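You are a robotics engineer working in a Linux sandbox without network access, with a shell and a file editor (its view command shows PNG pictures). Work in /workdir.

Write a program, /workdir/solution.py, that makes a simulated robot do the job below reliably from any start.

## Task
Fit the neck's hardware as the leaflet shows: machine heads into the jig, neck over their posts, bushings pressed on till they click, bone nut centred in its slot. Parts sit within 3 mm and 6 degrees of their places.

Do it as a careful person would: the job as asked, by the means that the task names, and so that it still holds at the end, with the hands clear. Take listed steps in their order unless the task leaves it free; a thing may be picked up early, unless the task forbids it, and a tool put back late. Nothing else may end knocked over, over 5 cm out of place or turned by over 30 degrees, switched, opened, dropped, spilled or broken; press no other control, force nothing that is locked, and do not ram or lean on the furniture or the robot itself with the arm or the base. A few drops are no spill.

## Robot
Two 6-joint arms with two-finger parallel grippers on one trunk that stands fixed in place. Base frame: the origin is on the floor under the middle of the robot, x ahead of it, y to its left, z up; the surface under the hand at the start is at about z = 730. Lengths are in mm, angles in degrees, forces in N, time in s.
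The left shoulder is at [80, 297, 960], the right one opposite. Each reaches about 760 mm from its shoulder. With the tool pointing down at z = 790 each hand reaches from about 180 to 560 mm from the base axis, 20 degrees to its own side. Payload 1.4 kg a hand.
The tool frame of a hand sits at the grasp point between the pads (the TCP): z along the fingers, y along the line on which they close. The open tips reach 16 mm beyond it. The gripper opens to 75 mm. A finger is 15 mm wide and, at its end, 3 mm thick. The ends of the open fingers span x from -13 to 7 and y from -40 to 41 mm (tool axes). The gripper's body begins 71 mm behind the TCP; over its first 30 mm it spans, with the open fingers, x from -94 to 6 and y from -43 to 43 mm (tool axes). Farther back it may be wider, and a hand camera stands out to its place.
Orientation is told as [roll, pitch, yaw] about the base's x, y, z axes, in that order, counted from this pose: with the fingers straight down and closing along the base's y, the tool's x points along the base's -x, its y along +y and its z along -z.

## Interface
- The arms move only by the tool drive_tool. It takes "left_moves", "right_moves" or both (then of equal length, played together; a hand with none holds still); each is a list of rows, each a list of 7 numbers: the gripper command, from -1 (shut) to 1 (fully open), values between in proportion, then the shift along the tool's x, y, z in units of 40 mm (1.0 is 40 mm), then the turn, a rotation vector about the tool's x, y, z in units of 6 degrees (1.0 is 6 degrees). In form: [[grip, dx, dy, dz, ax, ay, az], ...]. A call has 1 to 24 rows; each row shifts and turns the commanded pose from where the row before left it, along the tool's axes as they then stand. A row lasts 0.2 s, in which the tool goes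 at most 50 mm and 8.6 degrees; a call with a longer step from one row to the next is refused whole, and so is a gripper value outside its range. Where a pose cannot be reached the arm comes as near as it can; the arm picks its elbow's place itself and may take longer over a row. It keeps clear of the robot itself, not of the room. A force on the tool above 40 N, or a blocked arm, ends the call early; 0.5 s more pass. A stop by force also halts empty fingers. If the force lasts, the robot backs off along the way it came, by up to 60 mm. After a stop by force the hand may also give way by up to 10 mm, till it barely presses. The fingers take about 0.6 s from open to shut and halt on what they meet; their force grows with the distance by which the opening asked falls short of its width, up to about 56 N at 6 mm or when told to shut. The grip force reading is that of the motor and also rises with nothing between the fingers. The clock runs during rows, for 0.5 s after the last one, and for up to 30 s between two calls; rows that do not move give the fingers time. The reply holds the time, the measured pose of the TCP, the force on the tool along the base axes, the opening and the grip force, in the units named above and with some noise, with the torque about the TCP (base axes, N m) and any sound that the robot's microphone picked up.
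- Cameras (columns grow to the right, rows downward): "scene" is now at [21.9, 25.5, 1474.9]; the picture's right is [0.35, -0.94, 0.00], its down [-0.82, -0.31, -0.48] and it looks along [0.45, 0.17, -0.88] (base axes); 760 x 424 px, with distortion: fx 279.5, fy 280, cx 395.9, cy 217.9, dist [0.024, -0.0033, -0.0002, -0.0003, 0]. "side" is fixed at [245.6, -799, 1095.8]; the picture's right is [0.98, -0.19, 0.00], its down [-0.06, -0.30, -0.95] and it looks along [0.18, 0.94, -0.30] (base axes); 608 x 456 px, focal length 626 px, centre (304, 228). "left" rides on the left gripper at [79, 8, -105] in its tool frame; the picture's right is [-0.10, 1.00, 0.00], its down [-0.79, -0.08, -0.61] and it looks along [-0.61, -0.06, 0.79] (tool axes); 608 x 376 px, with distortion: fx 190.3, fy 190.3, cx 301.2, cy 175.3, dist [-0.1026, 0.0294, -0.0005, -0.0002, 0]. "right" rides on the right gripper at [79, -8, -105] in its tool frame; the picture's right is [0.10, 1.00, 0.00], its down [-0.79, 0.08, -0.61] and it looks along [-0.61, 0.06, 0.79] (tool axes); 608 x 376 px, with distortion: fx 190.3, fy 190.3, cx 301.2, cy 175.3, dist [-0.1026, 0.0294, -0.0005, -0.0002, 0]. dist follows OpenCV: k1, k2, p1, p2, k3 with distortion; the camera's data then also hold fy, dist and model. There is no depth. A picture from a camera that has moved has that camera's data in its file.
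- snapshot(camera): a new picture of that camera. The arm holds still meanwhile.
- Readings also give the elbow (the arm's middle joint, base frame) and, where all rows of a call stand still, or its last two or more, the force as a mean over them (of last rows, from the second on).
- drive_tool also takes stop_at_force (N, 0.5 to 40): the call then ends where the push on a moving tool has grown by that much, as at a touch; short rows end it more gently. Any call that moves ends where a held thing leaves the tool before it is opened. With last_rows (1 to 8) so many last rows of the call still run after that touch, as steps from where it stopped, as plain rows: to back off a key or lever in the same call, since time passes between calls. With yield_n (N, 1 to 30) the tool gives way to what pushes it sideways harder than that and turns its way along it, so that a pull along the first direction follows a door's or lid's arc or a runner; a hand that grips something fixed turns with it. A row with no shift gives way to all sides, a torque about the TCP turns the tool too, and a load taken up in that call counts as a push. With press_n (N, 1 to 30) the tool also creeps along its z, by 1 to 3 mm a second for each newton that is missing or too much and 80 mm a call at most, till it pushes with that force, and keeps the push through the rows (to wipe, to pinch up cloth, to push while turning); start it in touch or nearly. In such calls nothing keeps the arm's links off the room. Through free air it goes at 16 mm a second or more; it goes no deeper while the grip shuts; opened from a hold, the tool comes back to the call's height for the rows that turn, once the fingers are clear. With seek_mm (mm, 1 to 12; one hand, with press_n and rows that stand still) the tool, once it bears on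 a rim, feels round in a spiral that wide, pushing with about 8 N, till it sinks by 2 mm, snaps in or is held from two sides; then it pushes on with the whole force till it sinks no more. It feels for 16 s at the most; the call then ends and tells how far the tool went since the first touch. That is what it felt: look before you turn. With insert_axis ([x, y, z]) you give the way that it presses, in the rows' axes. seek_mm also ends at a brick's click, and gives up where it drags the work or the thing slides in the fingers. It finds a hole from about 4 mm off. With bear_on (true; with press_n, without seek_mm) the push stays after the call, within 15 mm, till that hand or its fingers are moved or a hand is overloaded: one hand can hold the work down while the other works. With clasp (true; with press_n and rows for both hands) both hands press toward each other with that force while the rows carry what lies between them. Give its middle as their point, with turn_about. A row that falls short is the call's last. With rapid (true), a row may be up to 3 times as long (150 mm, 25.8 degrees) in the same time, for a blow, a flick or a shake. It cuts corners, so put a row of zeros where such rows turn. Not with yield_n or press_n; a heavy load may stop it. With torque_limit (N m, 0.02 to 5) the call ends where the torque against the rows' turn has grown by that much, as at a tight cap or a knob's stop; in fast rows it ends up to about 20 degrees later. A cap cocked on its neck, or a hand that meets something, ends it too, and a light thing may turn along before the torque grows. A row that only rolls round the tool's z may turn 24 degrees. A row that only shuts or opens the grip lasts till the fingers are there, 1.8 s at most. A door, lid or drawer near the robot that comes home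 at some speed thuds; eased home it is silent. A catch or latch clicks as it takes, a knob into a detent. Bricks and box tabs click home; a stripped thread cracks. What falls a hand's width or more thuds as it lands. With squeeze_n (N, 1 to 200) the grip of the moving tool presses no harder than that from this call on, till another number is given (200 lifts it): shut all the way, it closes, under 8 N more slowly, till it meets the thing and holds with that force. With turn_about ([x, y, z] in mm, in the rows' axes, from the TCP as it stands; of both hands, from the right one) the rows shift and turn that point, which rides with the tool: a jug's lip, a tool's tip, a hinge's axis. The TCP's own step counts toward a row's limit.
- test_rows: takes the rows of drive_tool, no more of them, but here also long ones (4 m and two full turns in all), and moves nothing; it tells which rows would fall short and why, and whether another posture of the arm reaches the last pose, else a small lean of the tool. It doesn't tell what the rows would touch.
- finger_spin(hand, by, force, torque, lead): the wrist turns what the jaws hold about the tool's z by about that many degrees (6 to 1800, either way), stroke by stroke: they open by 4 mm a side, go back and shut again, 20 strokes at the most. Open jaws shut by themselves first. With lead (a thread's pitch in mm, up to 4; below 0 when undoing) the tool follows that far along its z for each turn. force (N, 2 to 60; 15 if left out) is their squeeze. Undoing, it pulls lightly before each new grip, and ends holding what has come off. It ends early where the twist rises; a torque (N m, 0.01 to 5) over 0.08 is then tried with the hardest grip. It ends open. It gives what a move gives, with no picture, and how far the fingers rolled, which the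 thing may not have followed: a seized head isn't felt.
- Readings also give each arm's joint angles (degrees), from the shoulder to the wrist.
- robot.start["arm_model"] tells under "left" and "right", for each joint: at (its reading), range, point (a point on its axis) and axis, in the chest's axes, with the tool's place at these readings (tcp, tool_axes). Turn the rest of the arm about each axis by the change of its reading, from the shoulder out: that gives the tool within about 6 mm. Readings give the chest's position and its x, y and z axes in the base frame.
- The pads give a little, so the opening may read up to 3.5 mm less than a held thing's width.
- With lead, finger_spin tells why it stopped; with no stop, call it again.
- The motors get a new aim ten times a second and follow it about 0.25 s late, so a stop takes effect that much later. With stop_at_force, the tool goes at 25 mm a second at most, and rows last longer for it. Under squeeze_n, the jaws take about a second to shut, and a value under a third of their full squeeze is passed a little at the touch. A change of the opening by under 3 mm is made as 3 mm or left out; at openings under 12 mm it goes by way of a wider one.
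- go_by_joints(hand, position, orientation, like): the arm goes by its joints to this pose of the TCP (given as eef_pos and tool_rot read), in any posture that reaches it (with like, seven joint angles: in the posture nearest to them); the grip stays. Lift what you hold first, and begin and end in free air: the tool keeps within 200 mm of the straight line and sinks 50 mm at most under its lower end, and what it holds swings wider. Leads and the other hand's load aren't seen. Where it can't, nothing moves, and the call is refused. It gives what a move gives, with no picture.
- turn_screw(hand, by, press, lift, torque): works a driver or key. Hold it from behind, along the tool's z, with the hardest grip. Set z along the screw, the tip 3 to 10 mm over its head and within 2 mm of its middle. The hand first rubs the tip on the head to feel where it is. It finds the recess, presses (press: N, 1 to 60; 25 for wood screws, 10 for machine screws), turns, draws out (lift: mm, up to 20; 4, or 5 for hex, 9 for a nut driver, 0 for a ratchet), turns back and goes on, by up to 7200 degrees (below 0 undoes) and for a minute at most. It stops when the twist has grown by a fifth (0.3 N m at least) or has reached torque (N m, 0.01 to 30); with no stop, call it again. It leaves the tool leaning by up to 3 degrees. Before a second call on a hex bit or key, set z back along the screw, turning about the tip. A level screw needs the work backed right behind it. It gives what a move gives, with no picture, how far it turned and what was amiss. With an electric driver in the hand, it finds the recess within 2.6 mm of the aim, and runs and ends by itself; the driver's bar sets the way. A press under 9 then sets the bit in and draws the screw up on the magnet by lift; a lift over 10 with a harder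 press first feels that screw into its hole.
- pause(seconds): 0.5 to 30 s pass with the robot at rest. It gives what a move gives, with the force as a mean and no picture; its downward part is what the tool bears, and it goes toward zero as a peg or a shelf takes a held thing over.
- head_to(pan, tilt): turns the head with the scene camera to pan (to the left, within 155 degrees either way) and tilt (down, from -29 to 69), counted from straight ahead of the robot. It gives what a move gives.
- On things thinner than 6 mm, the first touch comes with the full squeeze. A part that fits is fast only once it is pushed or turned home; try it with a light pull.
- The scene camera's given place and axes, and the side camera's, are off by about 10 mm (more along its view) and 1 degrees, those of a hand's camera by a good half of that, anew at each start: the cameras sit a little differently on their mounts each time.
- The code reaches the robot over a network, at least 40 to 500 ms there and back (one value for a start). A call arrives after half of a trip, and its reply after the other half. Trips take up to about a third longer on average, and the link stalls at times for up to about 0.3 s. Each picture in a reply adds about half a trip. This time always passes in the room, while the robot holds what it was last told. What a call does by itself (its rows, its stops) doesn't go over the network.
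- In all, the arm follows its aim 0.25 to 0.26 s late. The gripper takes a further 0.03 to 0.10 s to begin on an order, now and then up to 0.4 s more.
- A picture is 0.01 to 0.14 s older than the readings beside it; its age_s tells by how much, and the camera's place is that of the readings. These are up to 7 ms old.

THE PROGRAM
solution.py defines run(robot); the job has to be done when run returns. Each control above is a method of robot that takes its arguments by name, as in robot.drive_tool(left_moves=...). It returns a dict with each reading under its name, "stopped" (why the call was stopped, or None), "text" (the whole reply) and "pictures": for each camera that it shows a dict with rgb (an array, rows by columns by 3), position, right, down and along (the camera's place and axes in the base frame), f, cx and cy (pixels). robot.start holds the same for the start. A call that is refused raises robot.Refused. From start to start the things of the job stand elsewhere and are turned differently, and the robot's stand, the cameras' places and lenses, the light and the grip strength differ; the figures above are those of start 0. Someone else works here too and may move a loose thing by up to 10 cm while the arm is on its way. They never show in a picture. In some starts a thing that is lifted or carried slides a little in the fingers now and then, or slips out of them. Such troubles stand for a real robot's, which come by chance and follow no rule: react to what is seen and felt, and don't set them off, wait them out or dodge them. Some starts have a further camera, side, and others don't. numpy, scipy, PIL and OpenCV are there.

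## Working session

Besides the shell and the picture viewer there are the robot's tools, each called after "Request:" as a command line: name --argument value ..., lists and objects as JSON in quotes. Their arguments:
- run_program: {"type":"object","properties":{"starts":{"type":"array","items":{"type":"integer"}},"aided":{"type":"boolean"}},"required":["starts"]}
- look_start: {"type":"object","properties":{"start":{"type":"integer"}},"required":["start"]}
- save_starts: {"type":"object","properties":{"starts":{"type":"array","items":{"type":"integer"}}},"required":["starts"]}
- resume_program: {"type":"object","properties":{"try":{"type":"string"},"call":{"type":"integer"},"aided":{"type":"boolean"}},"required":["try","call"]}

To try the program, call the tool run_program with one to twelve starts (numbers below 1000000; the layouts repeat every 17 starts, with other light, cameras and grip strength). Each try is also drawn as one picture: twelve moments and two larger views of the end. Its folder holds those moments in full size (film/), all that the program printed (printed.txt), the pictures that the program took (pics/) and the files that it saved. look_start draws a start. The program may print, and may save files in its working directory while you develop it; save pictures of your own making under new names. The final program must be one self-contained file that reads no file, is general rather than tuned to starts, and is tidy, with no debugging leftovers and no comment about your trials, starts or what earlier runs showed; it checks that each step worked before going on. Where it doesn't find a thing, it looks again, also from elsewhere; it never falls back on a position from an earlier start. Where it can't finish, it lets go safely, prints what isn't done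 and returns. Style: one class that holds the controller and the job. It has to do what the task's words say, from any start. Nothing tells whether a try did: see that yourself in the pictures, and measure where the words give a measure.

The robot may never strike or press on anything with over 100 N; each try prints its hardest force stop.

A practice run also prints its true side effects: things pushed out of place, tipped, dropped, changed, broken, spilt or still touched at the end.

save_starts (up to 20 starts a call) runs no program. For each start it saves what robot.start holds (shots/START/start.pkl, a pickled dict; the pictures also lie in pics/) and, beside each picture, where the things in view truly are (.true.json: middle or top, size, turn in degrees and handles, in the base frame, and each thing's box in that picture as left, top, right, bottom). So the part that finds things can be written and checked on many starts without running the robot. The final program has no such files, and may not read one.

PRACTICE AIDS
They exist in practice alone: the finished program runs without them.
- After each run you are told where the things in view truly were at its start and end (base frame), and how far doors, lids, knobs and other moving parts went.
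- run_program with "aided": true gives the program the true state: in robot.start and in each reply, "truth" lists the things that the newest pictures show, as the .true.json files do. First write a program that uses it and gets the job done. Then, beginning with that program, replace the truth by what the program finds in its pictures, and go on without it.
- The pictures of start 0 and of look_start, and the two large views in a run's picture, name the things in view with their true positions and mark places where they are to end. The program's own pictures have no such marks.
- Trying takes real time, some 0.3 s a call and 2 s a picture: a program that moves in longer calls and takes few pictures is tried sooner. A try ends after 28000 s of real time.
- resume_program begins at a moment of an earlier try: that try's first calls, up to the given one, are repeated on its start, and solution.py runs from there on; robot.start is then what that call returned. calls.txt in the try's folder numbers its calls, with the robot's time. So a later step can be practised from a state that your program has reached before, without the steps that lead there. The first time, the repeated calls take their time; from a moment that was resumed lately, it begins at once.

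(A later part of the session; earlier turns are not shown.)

```bash
cd /workdir && cat src/c_image.py src/d_state.py
```

```text
# ------------------------------------------------------------------ pictures

def project(lens, points):
    """Pixels of points given in the camera's frame."""
    x, y = (points[..., i] / np.maximum(points[..., 2], 1e-3) for i in (0, 1))
    k1, k2, p1, p2, k3 = lens.get("dist", np.zeros(5))
    r = np.minimum(x * x + y * y, 12)
    bend = 1 + r * (k1 + r * (k2 + r * k3))
    u = x * bend + 2 * p1 * x * y + p2 * (r + 2 * x * x)
    v = y * bend + p1 * (r + 2 * y * y) + 2 * p2 * x * y
    return np.stack([lens["f"] * u + lens["cx"], lens.get("fy", lens["f"]) * v + lens["cy"]], -1)


def in_picture(lens, points, margin=3):
    pixels = project(lens, points)
    size = np.array(lens["rgb"].shape[1::-1])
    return ((points[..., 2] > 15) & (np.hypot(points[..., 0], points[..., 1]) < 2.2 * points[..., 2])
            & (pixels > margin).all(-1) & (pixels < size - 1 - margin).all(-1))


def camera_pose(lens):
    axes = np.array([lens["right"], lens["down"], lens["along"]], float).T
    return pose(lens["position"], Rotation.from_matrix(axes).as_matrix())


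def showing_edges(lens, form, place, scene):
    """The edge points of a shape that show in a picture, and the step in colour across each.

    The shape's place and those in the scene are given in the camera's frame."""
    points = carry(place, form.points)
    across = np.cross(points, form.pieces @ place[:3, :3].T)[:, :2]
    size = np.linalg.norm(across, axis=1)
    facing = size > 0.2 * np.linalg.norm(points, axis=1) * np.linalg.norm(form.pieces, axis=1)
    i = np.flatnonzero(in_picture(lens, points) & facing)
    rays = points[i] / points[i, 2:]
    pixel = np.c_[across[i] / size[i, None], np.zeros(len(i))] / lens["f"]
    depth, material = cast(scene, np.zeros(3), np.vstack([rays + pixel * k for k in (1.2, -1.2, 0.15, -0.15)]))
    colour = PALETTE[material.reshape(4, -1)]
    wide, close = np.nan_to_num(colour[0] - colour[1]), np.nan_to_num(colour[2] - colour[3])
    strength = np.linalg.norm(close, axis=1)
    good = ((depth.reshape(4, -1)[2:].min(0) > points[i, 2] * 0.996 - 0.4) & (strength > 35)
            & (np.linalg.norm(close - wide, axis=1) < 0.5 * strength))
    return form.points[i[good]], form.pieces[i[good]], wide[good]


def finger_edges(lens, place, opening):
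    """Like showing_edges, for the outline of the two fingers."""
    z = np.linspace(14.5, -43, 48)
    outer, back, inner = (np.interp(-z, -FINGER[:, 0], FINGER[:, i]) for i in (1, 2, 3))
    front = np.full(len(z), FINGER_FRONT)
    points, pieces = [], []
    for side in (-1, 1):
        curves = [np.c_[x, side * (opening / 2 + y), z]
                  for x, y in ((front, outer), (back, inner), (front, inner))]
        out, rear, fore = (project(lens, carry(place, curve)) for curve in curves)
        shown = [z < np.inf] + [(side * (a[:, 0] - np.interp(a[:, 1], b[:, 1], b[:, 0])) < -0.3)
                                & (a[:, 1] < out[-1, 1] - 8) for a, b in ((rear, fore), (fore, rear))]
        for curve, keep, way in zip(curves, shown, (side, -side, -side)):
            points.append(curve[keep])
            pieces.append(np.gradient(curve, axis=0)[keep] * way)
    points = np.vstack(points)
    return points, np.vstack(pieces), np.tile([-90.0, -110.0, -90.0], (len(points), 1))


def edge_motion(lens, place, points, pieces):
    """Pixels of edge points, their normals, lengths, and how they move with a twist of the shape."""
    seen = carry(place, points)
    pixels = project(lens, seen)
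    slope = np.stack([project(lens, seen + axis * 0.02) - pixels for axis in place[:3, :3].T], 2) / 0.02
    along = np.einsum("nij,nj->ni", slope, pieces)
    length = np.linalg.norm(along, axis=1) + 1e-9
    normals = np.c_[-along[:, 1], along[:, 0]] / length[:, None]
    return pixels, normals, length, np.concatenate([slope, np.cross(points[:, None], slope)], 2)


def edge_offsets(image, pixels, normals, steps, reach):
    """How far along its normal each expected colour step is found, and how clearly (0 to 1)."""
    offsets = np.arange(-reach - 1, reach + 1.01, 0.5)
    line = pixels[:, None] + normals[:, None] * offsets[None, :, None]
    sideways = normals[:, None, ::-1] * [1, -1]
    colours = sum(cv2.remap(image, (line + sideways * k).astype("f4"), None, cv2.INTER_LINEAR,
                            borderMode=cv2.BORDER_REPLICATE) for k in (-0.8, 0, 0.8)) / 3
    level = np.einsum("nkc,nc->nk", colours, steps / (steps ** 2).sum(1, keepdims=True))
    rise = (level[:, 4:] - level[:, :-4] + level[:, 3:-1] - level[:, 1:-3]) / 2
    offsets, before, here, after = offsets[3:-3], rise[:, :-2], rise[:, 1:-1], rise[:, 2:]
    peaks = np.where((here >= before) & (here > after), here, 0)
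    best = (np.arange(len(pixels)),
            (np.minimum(peaks, 0.6) * np.exp(-0.5 * (offsets / reach) ** 2)).argmax(1))
    a, b, c = before[best], here[best], after[best]
    fine = 0.25 * np.clip((a - c) / np.minimum(a - 2 * b + c, -1e-6), -1, 1)
    return offsets[best[1]] + fine, np.clip((peaks[best] - 0.07) / 0.18, 0, 1)


def best_shift(image, pixels, normals, steps, motion):
    """Searches normally distributed unknowns for the values that lay edge points on their edges.

    motion tells how each point moves in the picture for one standard deviation of each unknown."""
    random = np.random.RandomState(0)
    keep = random.permutation(len(pixels))[:220]
    pixels, motion = pixels[keep], motion[keep]
    wanted = (normals[:, :, None] * (steps / (steps ** 2).sum(1, keepdims=True))[:, None])[keep]
    wanted = wanted.reshape(-1, 6).astype("f4")
    mean, cover = np.zeros(motion.shape[2]), np.eye(motion.shape[2]) * 1.7
    for _ in range(12):
        scatter = np.sqrt(np.einsum("nik,kl,nil->", motion, cover, motion) / len(keep))
        blur = np.clip(scatter / 4, 0.8, 3.5)
        soft = cv2.GaussianBlur(image, (0, 0), blur)
        slopes = np.concatenate([cv2.Sobel(soft, -1, *way, ksize=1) for way in ((1, 0), (0, 1))], 2)
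        slopes[[0, -1]] = slopes[:, [0, -1]] = 0
        tries = random.multivariate_normal(mean, cover, 1500)
        u, v = (np.clip(pixels[:, i] + tries @ motion[:, i].T + 0.5, 0, image.shape[1 - i] - 1).astype(int)
                for i in (0, 1))
        rise = np.einsum("snk,nk->sn", slopes[v, u], wanted) * np.hypot(blur, 1) * 1.25
        score = np.clip(rise, -0.1, 0.5).mean(1) - 0.002 * (tries ** 2).sum(1)
        best = tries[np.argsort(-score)[:80]]
        mean, cover = best.mean(0), np.cov(best.T) * 1.2
        if scatter < 1.2:
            break
    return mean


# ------------------------------------------------------------------ the controller and the job

JOINTS = [0, 1, 3, 4, 5, 6]
STIFFNESS = np.array([80, 80, 80, 10, 10, 10]) * 1000.0   # N mm per radian
FRICTION = np.array([0.45, 1.6, 1.25, 1.0, 1.0, 0.8]) * DEG  # first guess of each joint's lag
EASY_POSTURE = np.array([0, 35, 95, 45, 90, 0]) * DEG
WANDER = spread(1.2, 0.25)   # what the model of an arm's errors leaves unexplained
LYING = spread((1, 1, 0), (0, 0, 1))   # the ways in which a thing slides on a level top


class Job:
    """The robot, what is known of it and of the things, and the steps of the job."""

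    def __init__(self, robot):
        self.robot = robot
        self.reply = robot.start
        self.nodes, self.things = [], []
        self.cover = np.zeros((0, 0))
        self.left, self.right = self.hands = [self.new_hand(name) for name in ("left", "right")]

    # ---- what is known: a tree of frames with a joint covariance

    def new_node(self, name, parent, local, sigma, form=None):
        size = len(self.cover)
        node = SimpleNamespace(name=name, parent=parent, local=local, form=form, errors=None,
                               slot=slice(size, size + len(sigma)), number=len(self.nodes))
        self.cover = np.pad(self.cover, (0, len(sigma)))
        self.cover[node.slot, node.slot] = np.diag(sigma ** 2)
        self.nodes.append(node)
        if form is not None:
            self.things.append(node)
        return node

    def new_hand(self, name):
        """An arm's unknowns: local error, base error, and each joint's offset, scale and flex."""
        start = self.robot.start
        model, chest = start["arm_model"][name], np.array(start["chest position"])
        sigma = np.r_[WANDER, spread(9, 0.5), np.repeat([2.2, 0.8, 1.0], 6) * DEG]
        hand = self.new_node(name, None, None, sigma)
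        hand.errors = np.zeros(len(sigma))
        hand.zero, hand.limits = (np.array(model[key])[JOINTS] * DEG for key in ("at", "range"))
        hand.pivots, hand.axes = np.array(model["point"])[JOINTS] + chest, np.array(model["axis"])[JOINTS]
        hand.axes /= np.linalg.norm(hand.axes, axis=1, keepdims=True)
        hand.home = pose(model["tcp"] + chest, Rotation.from_matrix(np.array(model["tool_axes"]).T).as_matrix())
        hand.q, hand.aim = self.joints_read(hand), self.pose_read(hand)
        hand.lag, hand.grip = np.array([-FRICTION, FRICTION]), 1.0
        mount = invert(hand.aim) @ camera_pose(start["pictures"][name])
        hand.camera = self.new_node(name, hand, mount, spread((4, 4, 8), 0.5))
        return hand

    def place(self, node):
        if node is None:
            return np.eye(4)
        if node.errors is not None:
            return self.true_tool(node, node.q)[0]
        return self.place(node.parent) @ node.local

    def slack(self, node):
        """How a frame moves, along its own axes, with each of the unknowns."""
        out = np.zeros((6, len(self.cover)))
        if node is None:
            return out
        if node.errors is not None:
            place, jacobian, terms = self.true_tool(node, node.q)
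            world = np.hstack([np.eye(6), adjoint(pose(-place[:3, 3])), jacobian @ terms])
            out[:, node.slot] = np.kron(np.eye(2), place[:3, :3].T) @ world
            return out
        out[:, node.slot] = np.eye(6)
        return out + adjoint(invert(node.local)) @ self.slack(node.parent)

    def between(self, frame, node):
        """Pose of a node in another's frame, and how it changes with the unknowns."""
        seen = invert(self.place(frame)) @ self.place(node)
        return seen, self.slack(node) - adjoint(invert(seen)) @ self.slack(frame)

    def learn(self, sense, prior, change, weight):
        """Takes in a change that was found, with this weight, in what `sense` makes of the unknowns."""
        link = self.cover @ sense.T
        step = link @ np.linalg.solve(prior, change)
        self.cover -= link @ np.linalg.solve(np.eye(len(prior)) + weight @ prior, weight) @ link.T
        self.cover = (self.cover + self.cover.T) / 2
        for node in self.nodes:
            if node.errors is not None:
                node.errors = node.errors + step[node.slot]
            else:
                node.local = node.local @ twist(step[node.slot])

    def attach(self, node, parent):
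        """From now on a thing moves with another."""
        node.local, sense = self.between(parent, node)
        node.parent = parent
        change = np.eye(len(self.cover))
        change[node.slot] = sense
        self.cover = change @ self.cover @ change.T

    def doubt(self, node, sigma):
        self.cover[node.slot, node.slot] += np.diag(sigma ** 2)

    def suppose(self, node, parent, local, sigma):
        """Forgets where a thing was, and takes it to be about here."""
        node.parent, node.local = parent, local
        self.cover[node.slot] = self.cover[:, node.slot] = 0
        self.doubt(node, sigma)

    def constrain(self, node, local, sigma):
        """Takes in that a thing's pose on its parent is this one, in the ways whose sigma is finite."""
        sense = np.eye(len(self.cover))[node.slot]
        prior, weight = self.cover[node.slot, node.slot] + np.eye(6) * 1e-10, np.diag(sigma ** -2.0)
        pull = weight @ untwist(invert(node.local) @ local)
        self.learn(sense, prior, prior @ np.linalg.solve(np.eye(6) + weight @ prior, pull), weight)

    # ---- seeing

    def view(self, camera, lens=None):
        """A picture, good for as long as the camera stays where it is."""
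        lens = lens or self.robot.snapshot(camera=camera.name)["pictures"][camera.name]
        image = cv2.GaussianBlur(lens["rgb"].astype("f4"), (0, 0), 0.6)
        return SimpleNamespace(camera=camera, lens=lens, image=image)

    def scene(self, camera):
        solid = [(thing.form, thing) for thing in self.things]
        solid += [(gripper_shape(self.opening(hand), 1.0), hand) for hand in self.hands]
        back = invert(self.place(camera))
        return [(form, back @ self.place(node)) for form, node in solid]

    def match(self, view, nodes, edges=None):
        """Lays the edges of some things on a picture. Tells for each the share of edges found."""
        start, senses = zip(*(self.between(view.camera, node) for node in nodes))
        sense, count = np.vstack(senses), 6 * len(nodes)
        sizes = [min(np.abs(node.form.corners).max(), 300) if node.form else 40 for node in nodes]
        floor = np.concatenate([spread(0.1, 0.1 / size / DEG) for size in sizes])
        prior = sense @ self.cover @ sense.T + np.diag(floor ** 2)
        # Each thing has one more unknown: how far its bright faces bleed into dark ones.
        stiff = np.eye(count + len(nodes)) / 0.2 ** 2
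        stiff[:count, :count] = np.linalg.inv(prior)
        found = np.zeros(len(stiff))
        others = [] if edges else [item for item, thing in zip(self.scene(view.camera), self.things + self.hands)
                                   if all(thing is not node for node in nodes)]

        def gather(shown=None):
            places = [place @ twist(found[6 * i:6 * i + 6]) for i, place in enumerate(start)]
            if shown is None:
                scene = others + [(node.form, place) for node, place in zip(nodes, places)]
                shown = [edges(place) if edges else showing_edges(view.lens, node.form, place, scene)
                         for node, place in zip(nodes, places)]
            parts = [edge_motion(view.lens, place, *part[:2]) for place, part in zip(places, shown)]
            owner = np.repeat(np.arange(len(nodes)), [len(part[0]) for part in parts])
            pixels, normals, lengths, own = (np.concatenate(column) for column in zip(*parts))
            motion = (own[:, :, None] * np.eye(len(nodes))[owner][:, None, :, None]).reshape(len(own), 2, count)
            return shown, owner, pixels, normals, lengths, motion, np.vstack([part[2] for part in shown])

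        shown, owner, pixels, normals, lengths, motion, steps = gather()
        result = SimpleNamespace(share=np.zeros(len(nodes)), length=np.zeros(len(nodes)), lesson=None)
        if len(owner) < 8:
            return result
        values, vectors = np.linalg.eigh(prior)
        root = vectors * np.sqrt(np.maximum(values, 0))
        if np.percentile(np.linalg.norm(motion @ root, axis=(1, 2)), 80) > 2.0:
            found[:count] = root @ best_shift(view.image, pixels, normals, steps, motion @ root)
            shown = None
        for reach, afresh in ((4, False), (3, False), (2.5, True), (2, False), (2, False)):
            shown, owner, pixels, normals, lengths, motion, steps = gather(None if afresh else shown)
            if len(owner) < 8:
                return result
            offsets, clear = edge_offsets(view.image, pixels, normals, steps, reach)
            bleed = -np.clip(steps.mean(1) / 120, -1, 1)[:, None] * np.eye(len(nodes))[owner]
            rows = np.c_[np.einsum("ni,nik->nk", normals, motion), bleed]
            offsets += rows[:, :count] @ found[:count]
            trust = np.minimum(lengths, 5) / 5 / (0.5 ** 2 + 0.3 ** 2 * (motion[:, :, 0::6] ** 2 + motion[:, :, 1::6] ** 2).sum((1, 2)))
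            for _ in range(3):
                weights = trust * clear / (1 + ((offsets - rows @ found) / (0.28 * reach)) ** 2)
                weight = rows.T @ (rows * weights[:, None])
                found = np.linalg.solve(stiff + weight, rows.T @ (weights * offsets))
        hits = clear * (np.abs(offsets - rows @ found) < 1.0)
        result.length = np.bincount(owner, lengths, len(nodes))
        result.share = np.bincount(owner, hits * lengths, len(nodes)) / (result.length + 1e-6)
        weight = weight[:count, :count] - weight[:count, count:] @ np.linalg.solve(
            (weight + stiff)[count:, count:], weight[count:, :count])
        result.surprise = np.sqrt(found[:count] @ stiff[:count, :count] @ found[:count])
        result.lesson = sense, prior, found[:count], weight
        result.pixels, result.hits = pixels, hits
        return result

    def locate(self, view, node, need=0.5):
        """Finds a thing near where it is expected. Tells whether it is there."""
        result = self.match(view, [node])
        if result.share[0] < need or result.length[0] < 25:
            return False
        self.learn(*result.lesson)
        return True

    def calibrate_camera(self, hand, view):
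        opening = self.opening(hand)
        result = self.match(view, [hand], lambda place: finger_edges(view.lens, place, opening))
        if result.share[0] > 0.5:
            self.learn(*result.lesson)
        return result.share[0] > 0.5
```

```bash
cd /workdir && cat src/e_motion.py dev/dbg.py mk.py
```

```text
    # ---- the arms

    def pose_read(self, hand):
        axes = Rotation.from_euler("xyz", self.reply[hand.name + "_tool_rot"], degrees=True).as_matrix()
        return pose(self.reply[hand.name + "_eef_pos"], axes @ attitude(0, 0))

    def joints_read(self, hand):
        """The joint readings, refined by the finer reading of the tool's place."""
        q = np.array(self.reply[hand.name + "_joint angles"])[JOINTS] * DEG
        place, jacobian = self.nominal_tool(hand, q)
        weigh = 0.035 * DEG / spread(0.1, 0.1)
        rows = jacobian * weigh[:, None]
        return q + np.linalg.solve(rows.T @ rows + np.eye(6), rows.T @ (gap(self.pose_read(hand), place) * weigh))

    def opening(self, hand):
        return self.reply[hand.name + "_gripper_width"]

    def force(self, hand):
        return np.array(self.reply[hand.name + "_contact_force"])

    @staticmethod
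    def nominal_tool(hand, q):
        """The tool's pose as the robot reads it at these joint angles, and its Jacobian."""
        axes, origin, lines = np.eye(3), np.zeros(3), []
        for axis, pivot, angle in zip(hand.axes, hand.pivots, q - hand.zero):
            lines.append((axes @ axis, axes @ pivot + origin))
            axes = axes @ turn(axis * angle)
            origin = lines[-1][1] - axes @ pivot
        place = pose(origin, axes) @ hand.home
        ways, pivots = np.array(lines).transpose(1, 0, 2)
        return place, np.vstack([np.cross(ways, place[:3, 3] - pivots).T, ways.T])

    def true_tool(self, hand, q):
        """The tool's pose with the arm's errors, its Jacobian, and the terms of the joints' errors."""
        levers = self.nominal_tool(hand, q)[1][2] / 400
        terms = np.hstack([np.eye(6), np.diag(q - EASY_POSTURE), np.diag(levers)])
        place, jacobian = self.nominal_tool(hand, q + terms @ hand.errors[12:])
        place = twist(hand.errors[6:12]) @ place
        return pose(place[:3, 3] + hand.errors[:3], turn(hand.errors[3:6]) @ place[:3, :3]), jacobian, terms

    def solve(self, hand, goal, q=EASY_POSTURE):
        """Joint angles for a pose, well inside their limits, and by how much they miss it."""
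        low, high = (hand.limits + np.array([5, -5]) * DEG).T
        low[2] = 25 * DEG
        weigh, last = spread(1, 200 / DEG), np.inf
        for _ in range(30):
            place, jacobian, _ = self.true_tool(hand, q)
            error = gap(goal, place) * weigh
            miss = np.linalg.norm(error)
            if miss < 0.02 or abs(last - miss) < 0.01 * miss:
                break
            rows, last = jacobian * weigh[:, None], miss
            step = np.linalg.solve(rows.T @ rows + np.eye(6) * (1 + 20 * miss), rows.T @ error)
            q = np.clip(q + step * min(1, 0.7 / np.abs(step).max()), low, high)
        return q, miss

    def take(self, reply):
        """Takes in new readings. An arm's local error fades as it moves."""
        self.reply = reply
        for hand in self.hands:
            before, hand.q = hand.q, self.joints_read(hand)
            travel = np.linalg.norm((hand.q - before) * [450, 450, 350, 240, 240, 100])
            if travel < 0.5:
                continue
            keep, local = np.exp(-(travel + 3) / 100), slice(hand.slot.start, hand.slot.start + 6)
            hand.errors[:6] *= keep
            self.cover[local] *= keep
            self.cover[:, local] *= keep
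            self.cover[local, local] += np.diag(WANDER ** 2 * (1 - keep ** 2))

    def command(self, hand, path):
        """Plays joint commands, one a row. Tells whether all of them ran."""
        rows = []
        for q in path:
            goal = self.nominal_tool(hand, np.clip(q, *hand.limits.T))[0]
            whole = untwist(invert(hand.aim) @ goal)
            count = 1 + int(max(np.linalg.norm(whole[:3]) / 48, np.linalg.norm(whole[3:]) / (8.3 * DEG)))
            for left in range(count, 0, -1):
                step = untwist(invert(hand.aim) @ goal) / left
                hand.aim = hand.aim @ twist(step)
                rows.append([float(v) for v in np.r_[hand.grip, step / spread(40, 6)]])
        for first in range(0, len(rows), 24):
            self.take(self.robot.drive_tool(**{hand.name + "_moves": rows[first:first + 24]}))
            if self.reply["stopped"] or "out of reach" in self.reply["text"]:
                hand.aim = self.pose_read(hand)
                return False
        return True

    def follow(self, hand, path, hold=2):
        """Goes through joint postures, leading each joint by its lag, and ends at rest."""
        middle, half = hand.lag.mean(0), (hand.lag[1] - hand.lag[0]) / 2
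        commands, way, turning_point = [], np.zeros(6), hand.q
        for q in path:
            ahead = np.abs(q - turning_point) > 0.12 * DEG
            way = np.where(ahead, np.sign(q - turning_point), way)
            turning_point = np.where(ahead, q, turning_point)
            commands.append(q + middle + half * way)
        begin = hand.q
        done = self.command(hand, commands + commands[-1:] * hold + [path[-1] + middle])
        short = path[-1] - hand.q
        for joint in np.flatnonzero(done & ((path[-1] - begin) * way > 0.8 * DEG) & (np.abs(short) < 1.5 * DEG)):
            hand.lag[int(way[joint] > 0), joint] += 0.3 * short[joint]
        return done

    def line(self, hand, goal, step, q=None):
        """Joint postures along a straight way to a pose."""
        q = hand.q if q is None else q
        start = self.true_tool(hand, q)[0]
        end, miss = self.solve(hand, goal, q)
        if miss > 1:
            end = self.solve(hand, goal)[0]
        shift = goal[:3, 3] - start[:3, 3]
        count = 1 + int(max(np.linalg.norm(shift) / step, np.abs(end - q).max() / (0.22 * step * DEG)))
        path = []
        for share in np.arange(1, count) / count:
            guess = q + (end - q) * share
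            axes = self.true_tool(hand, guess)[0][:3, :3]
            path.append(self.solve(hand, pose(start[:3, 3] + shift * share, axes), guess)[0])
        return path + [end]

    def move(self, hand, goal, step=30.0):
        return self.follow(hand, self.line(hand, goal, step))

    def set_fingers(self, hand, opening):
        hand.grip = float(np.clip(opening / 37.5 - 1, -1, 1))
        self.take(self.robot.drive_tool(**{hand.name + "_moves": [[hand.grip] + [0.0] * 6] * 3}))

import pickle,time,os,traceback
np.set_printoptions(suppress=True,linewidth=220,precision=2)
LOG=open('log.txt','w')
def P(*a): print(*a,file=LOG,flush=True)
def six(v): return np.r_[v[:3],v[3:]/DEG].round(2)
def desc(t): return f"[{t[0,3]:.1f} {t[1,3]:.1f} {t[2,3]:.1f} y{yaw_of(t):.1f} l{lean_of(t):.1f}]"
class Dev(Job):
    def __init__(s,robot):
        s.n=0;s.truth=robot.start.get('truth');s.keep=[];s.t0=time.process_time();os.makedirs('im',exist_ok=True);s.cur=None;s.calls=0
        super().__init__(robot)
    def snap(s): return dict({k:v for k,v in vars(s).items() if k not in('robot','cur','t0')},reply=dict(s.reply,pictures=None,truth=None))
    def flush(s):
        if s.cur is not None: cv2.imwrite(f'im/{s.cur.n:03d}.jpg',s.cur.draw[...,::-1],[1,90])
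    def view(s,camera,lens=None):
        s.flush()
        if lens is None:
            r=s.robot.snapshot(camera=camera.name);lens=r['pictures'][camera.name];s.truth=r.get('truth');s.calls+=1
        v=super().view(camera,lens);v.n=s.n;s.n+=1;v.draw=cv2.resize(lens['rgb'],None,fx=2,fy=2,interpolation=cv2.INTER_CUBIC);s.cur=v
        P(f'VIEW {v.n} {camera.name} t={s.reply["time_s"]} call={s.calls} cpu={time.process_time()-s.t0:.0f}',desc(s.place(camera.parent)))
        pickle.dump(dict(lens=lens,cam=camera.number,state=s.snap()),open(f'im/{v.n:03d}.pkl','wb'))
        return v
    def match(s,view,nodes,*a,**k):
        r=super().match(view,nodes,*a,**k)
        if r.lesson is not None:
            for u,h in zip(r.pixels,r.hits): cv2.circle(view.draw,(int((u[0]*2+.5)*8),int((u[1]*2+.5)*8)),7,(255,0,0) if h>.5 else (0,0,255),-1,cv2.LINE_AA,3)
            P('   match',[n.name for n in nodes],r.share.round(2),r.length.round(0),'surp %.1f'%r.surprise,six(r.lesson[2][:6]))
        else: P('   match',[n.name for n in nodes],'unseen')
        return r
    def take(s,reply):
        s.calls+=1
        super().take(reply)
        x=[l for l in reply['text'].split('\n') if l and not l.startswith(('left_','right_','time_s','chest','head pan','left joints','right joints','stops so far'))]
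        if x or reply['stopped']: P('   !!',reply['stopped'],x)
    def true(s,name): return [t for t in s.truth if name in t['name']]
    def state(s,h,tag=''): P('  ',tag,h.name,desc(s.place(h)),'F',s.force(h),'w',s.opening(h),s.reply[h.name+'_grasp_force'])
def run(robot):
    if 'RESUME' in globals():
        j=Dev.__new__(Dev);vars(j).update(pickle.load(open('/workdir/runs/'+RESUME,'rb'))['state']);j.robot=robot;j.cur=None;j.t0=time.process_time();os.makedirs('im',exist_ok=True)
    else: j=Dev(robot)
    try: script(j)
    except Exception: P(traceback.format_exc());print(traceback.format_exc()[-600:])
    j.flush();P('end',j.reply['time_s'],'cpu',time.process_time()-j.t0)
def from_truth(j,board=None):
    T={t['name']:t for t in j.truth};b=board or T['green job board']['centre']
    j.board=j.new_node('board',None,flat(b[0],b[1],739),spread(.2,.01),board_shape())
    j.jig=j.new_node('jig',j.board,flat(96,-243.2),LYING*.5+spread(.1,.02),jig_shape())
    j.neck=j.new_node('neck',j.board,flat(-118,-243.2,14),LYING*.5+spread(.1,.02),neck_shape())
    j.bushings=[j.new_node('bush',j.board,flat(x,y,8),spread(.3,.5),bushing_shape()) for x in(0,-42) for y in(-18,22,62)]
    j.nut=j.new_node('nut',j.board,flat(-21,120,8),spread(.3,.5),nut_shape())
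    j.heads=[]
    for t in j.truth:
        if 'machine' in t['name']:
            sh=-5 if 'bass' in t['name'] else 5;c=t['centre']
            T=flat(c[0]-b[0],c[1]-b[1],c[2]-739-18,t['yaw']+(90 if sh<0 else -90))@flat(-16,-.4*sh)
            h=j.new_node(t['name'][:4],j.board,T,spread(1,1.5) if not t['tilt'] else spread(4,15),head_shape(sh));h.shaft=sh;j.heads.append(h)
def seat_of(sh,k): return flat(POST_ROW*-np.sign(sh),k*POST_PITCH,POCKET_FLOOR,0 if sh<0 else 180)
def tru(j,name): return [(q['centre'],q['yaw'],q['tilt'],q['foot_top_z']) for q in j.true(name)]
import sys,glob
s=''.join(open(f).read() for f in sorted(glob.glob('src/*.py')))
if len(sys.argv)>1: s+='\n\n'+open('dev/dbg.py').read()+'\n'+open(sys.argv[1]).read()
open('solution.py','w').write(s)
open('core.py','w').write(''.join(open(f).read() for f in sorted(glob.glob('src/*.py'))))
```

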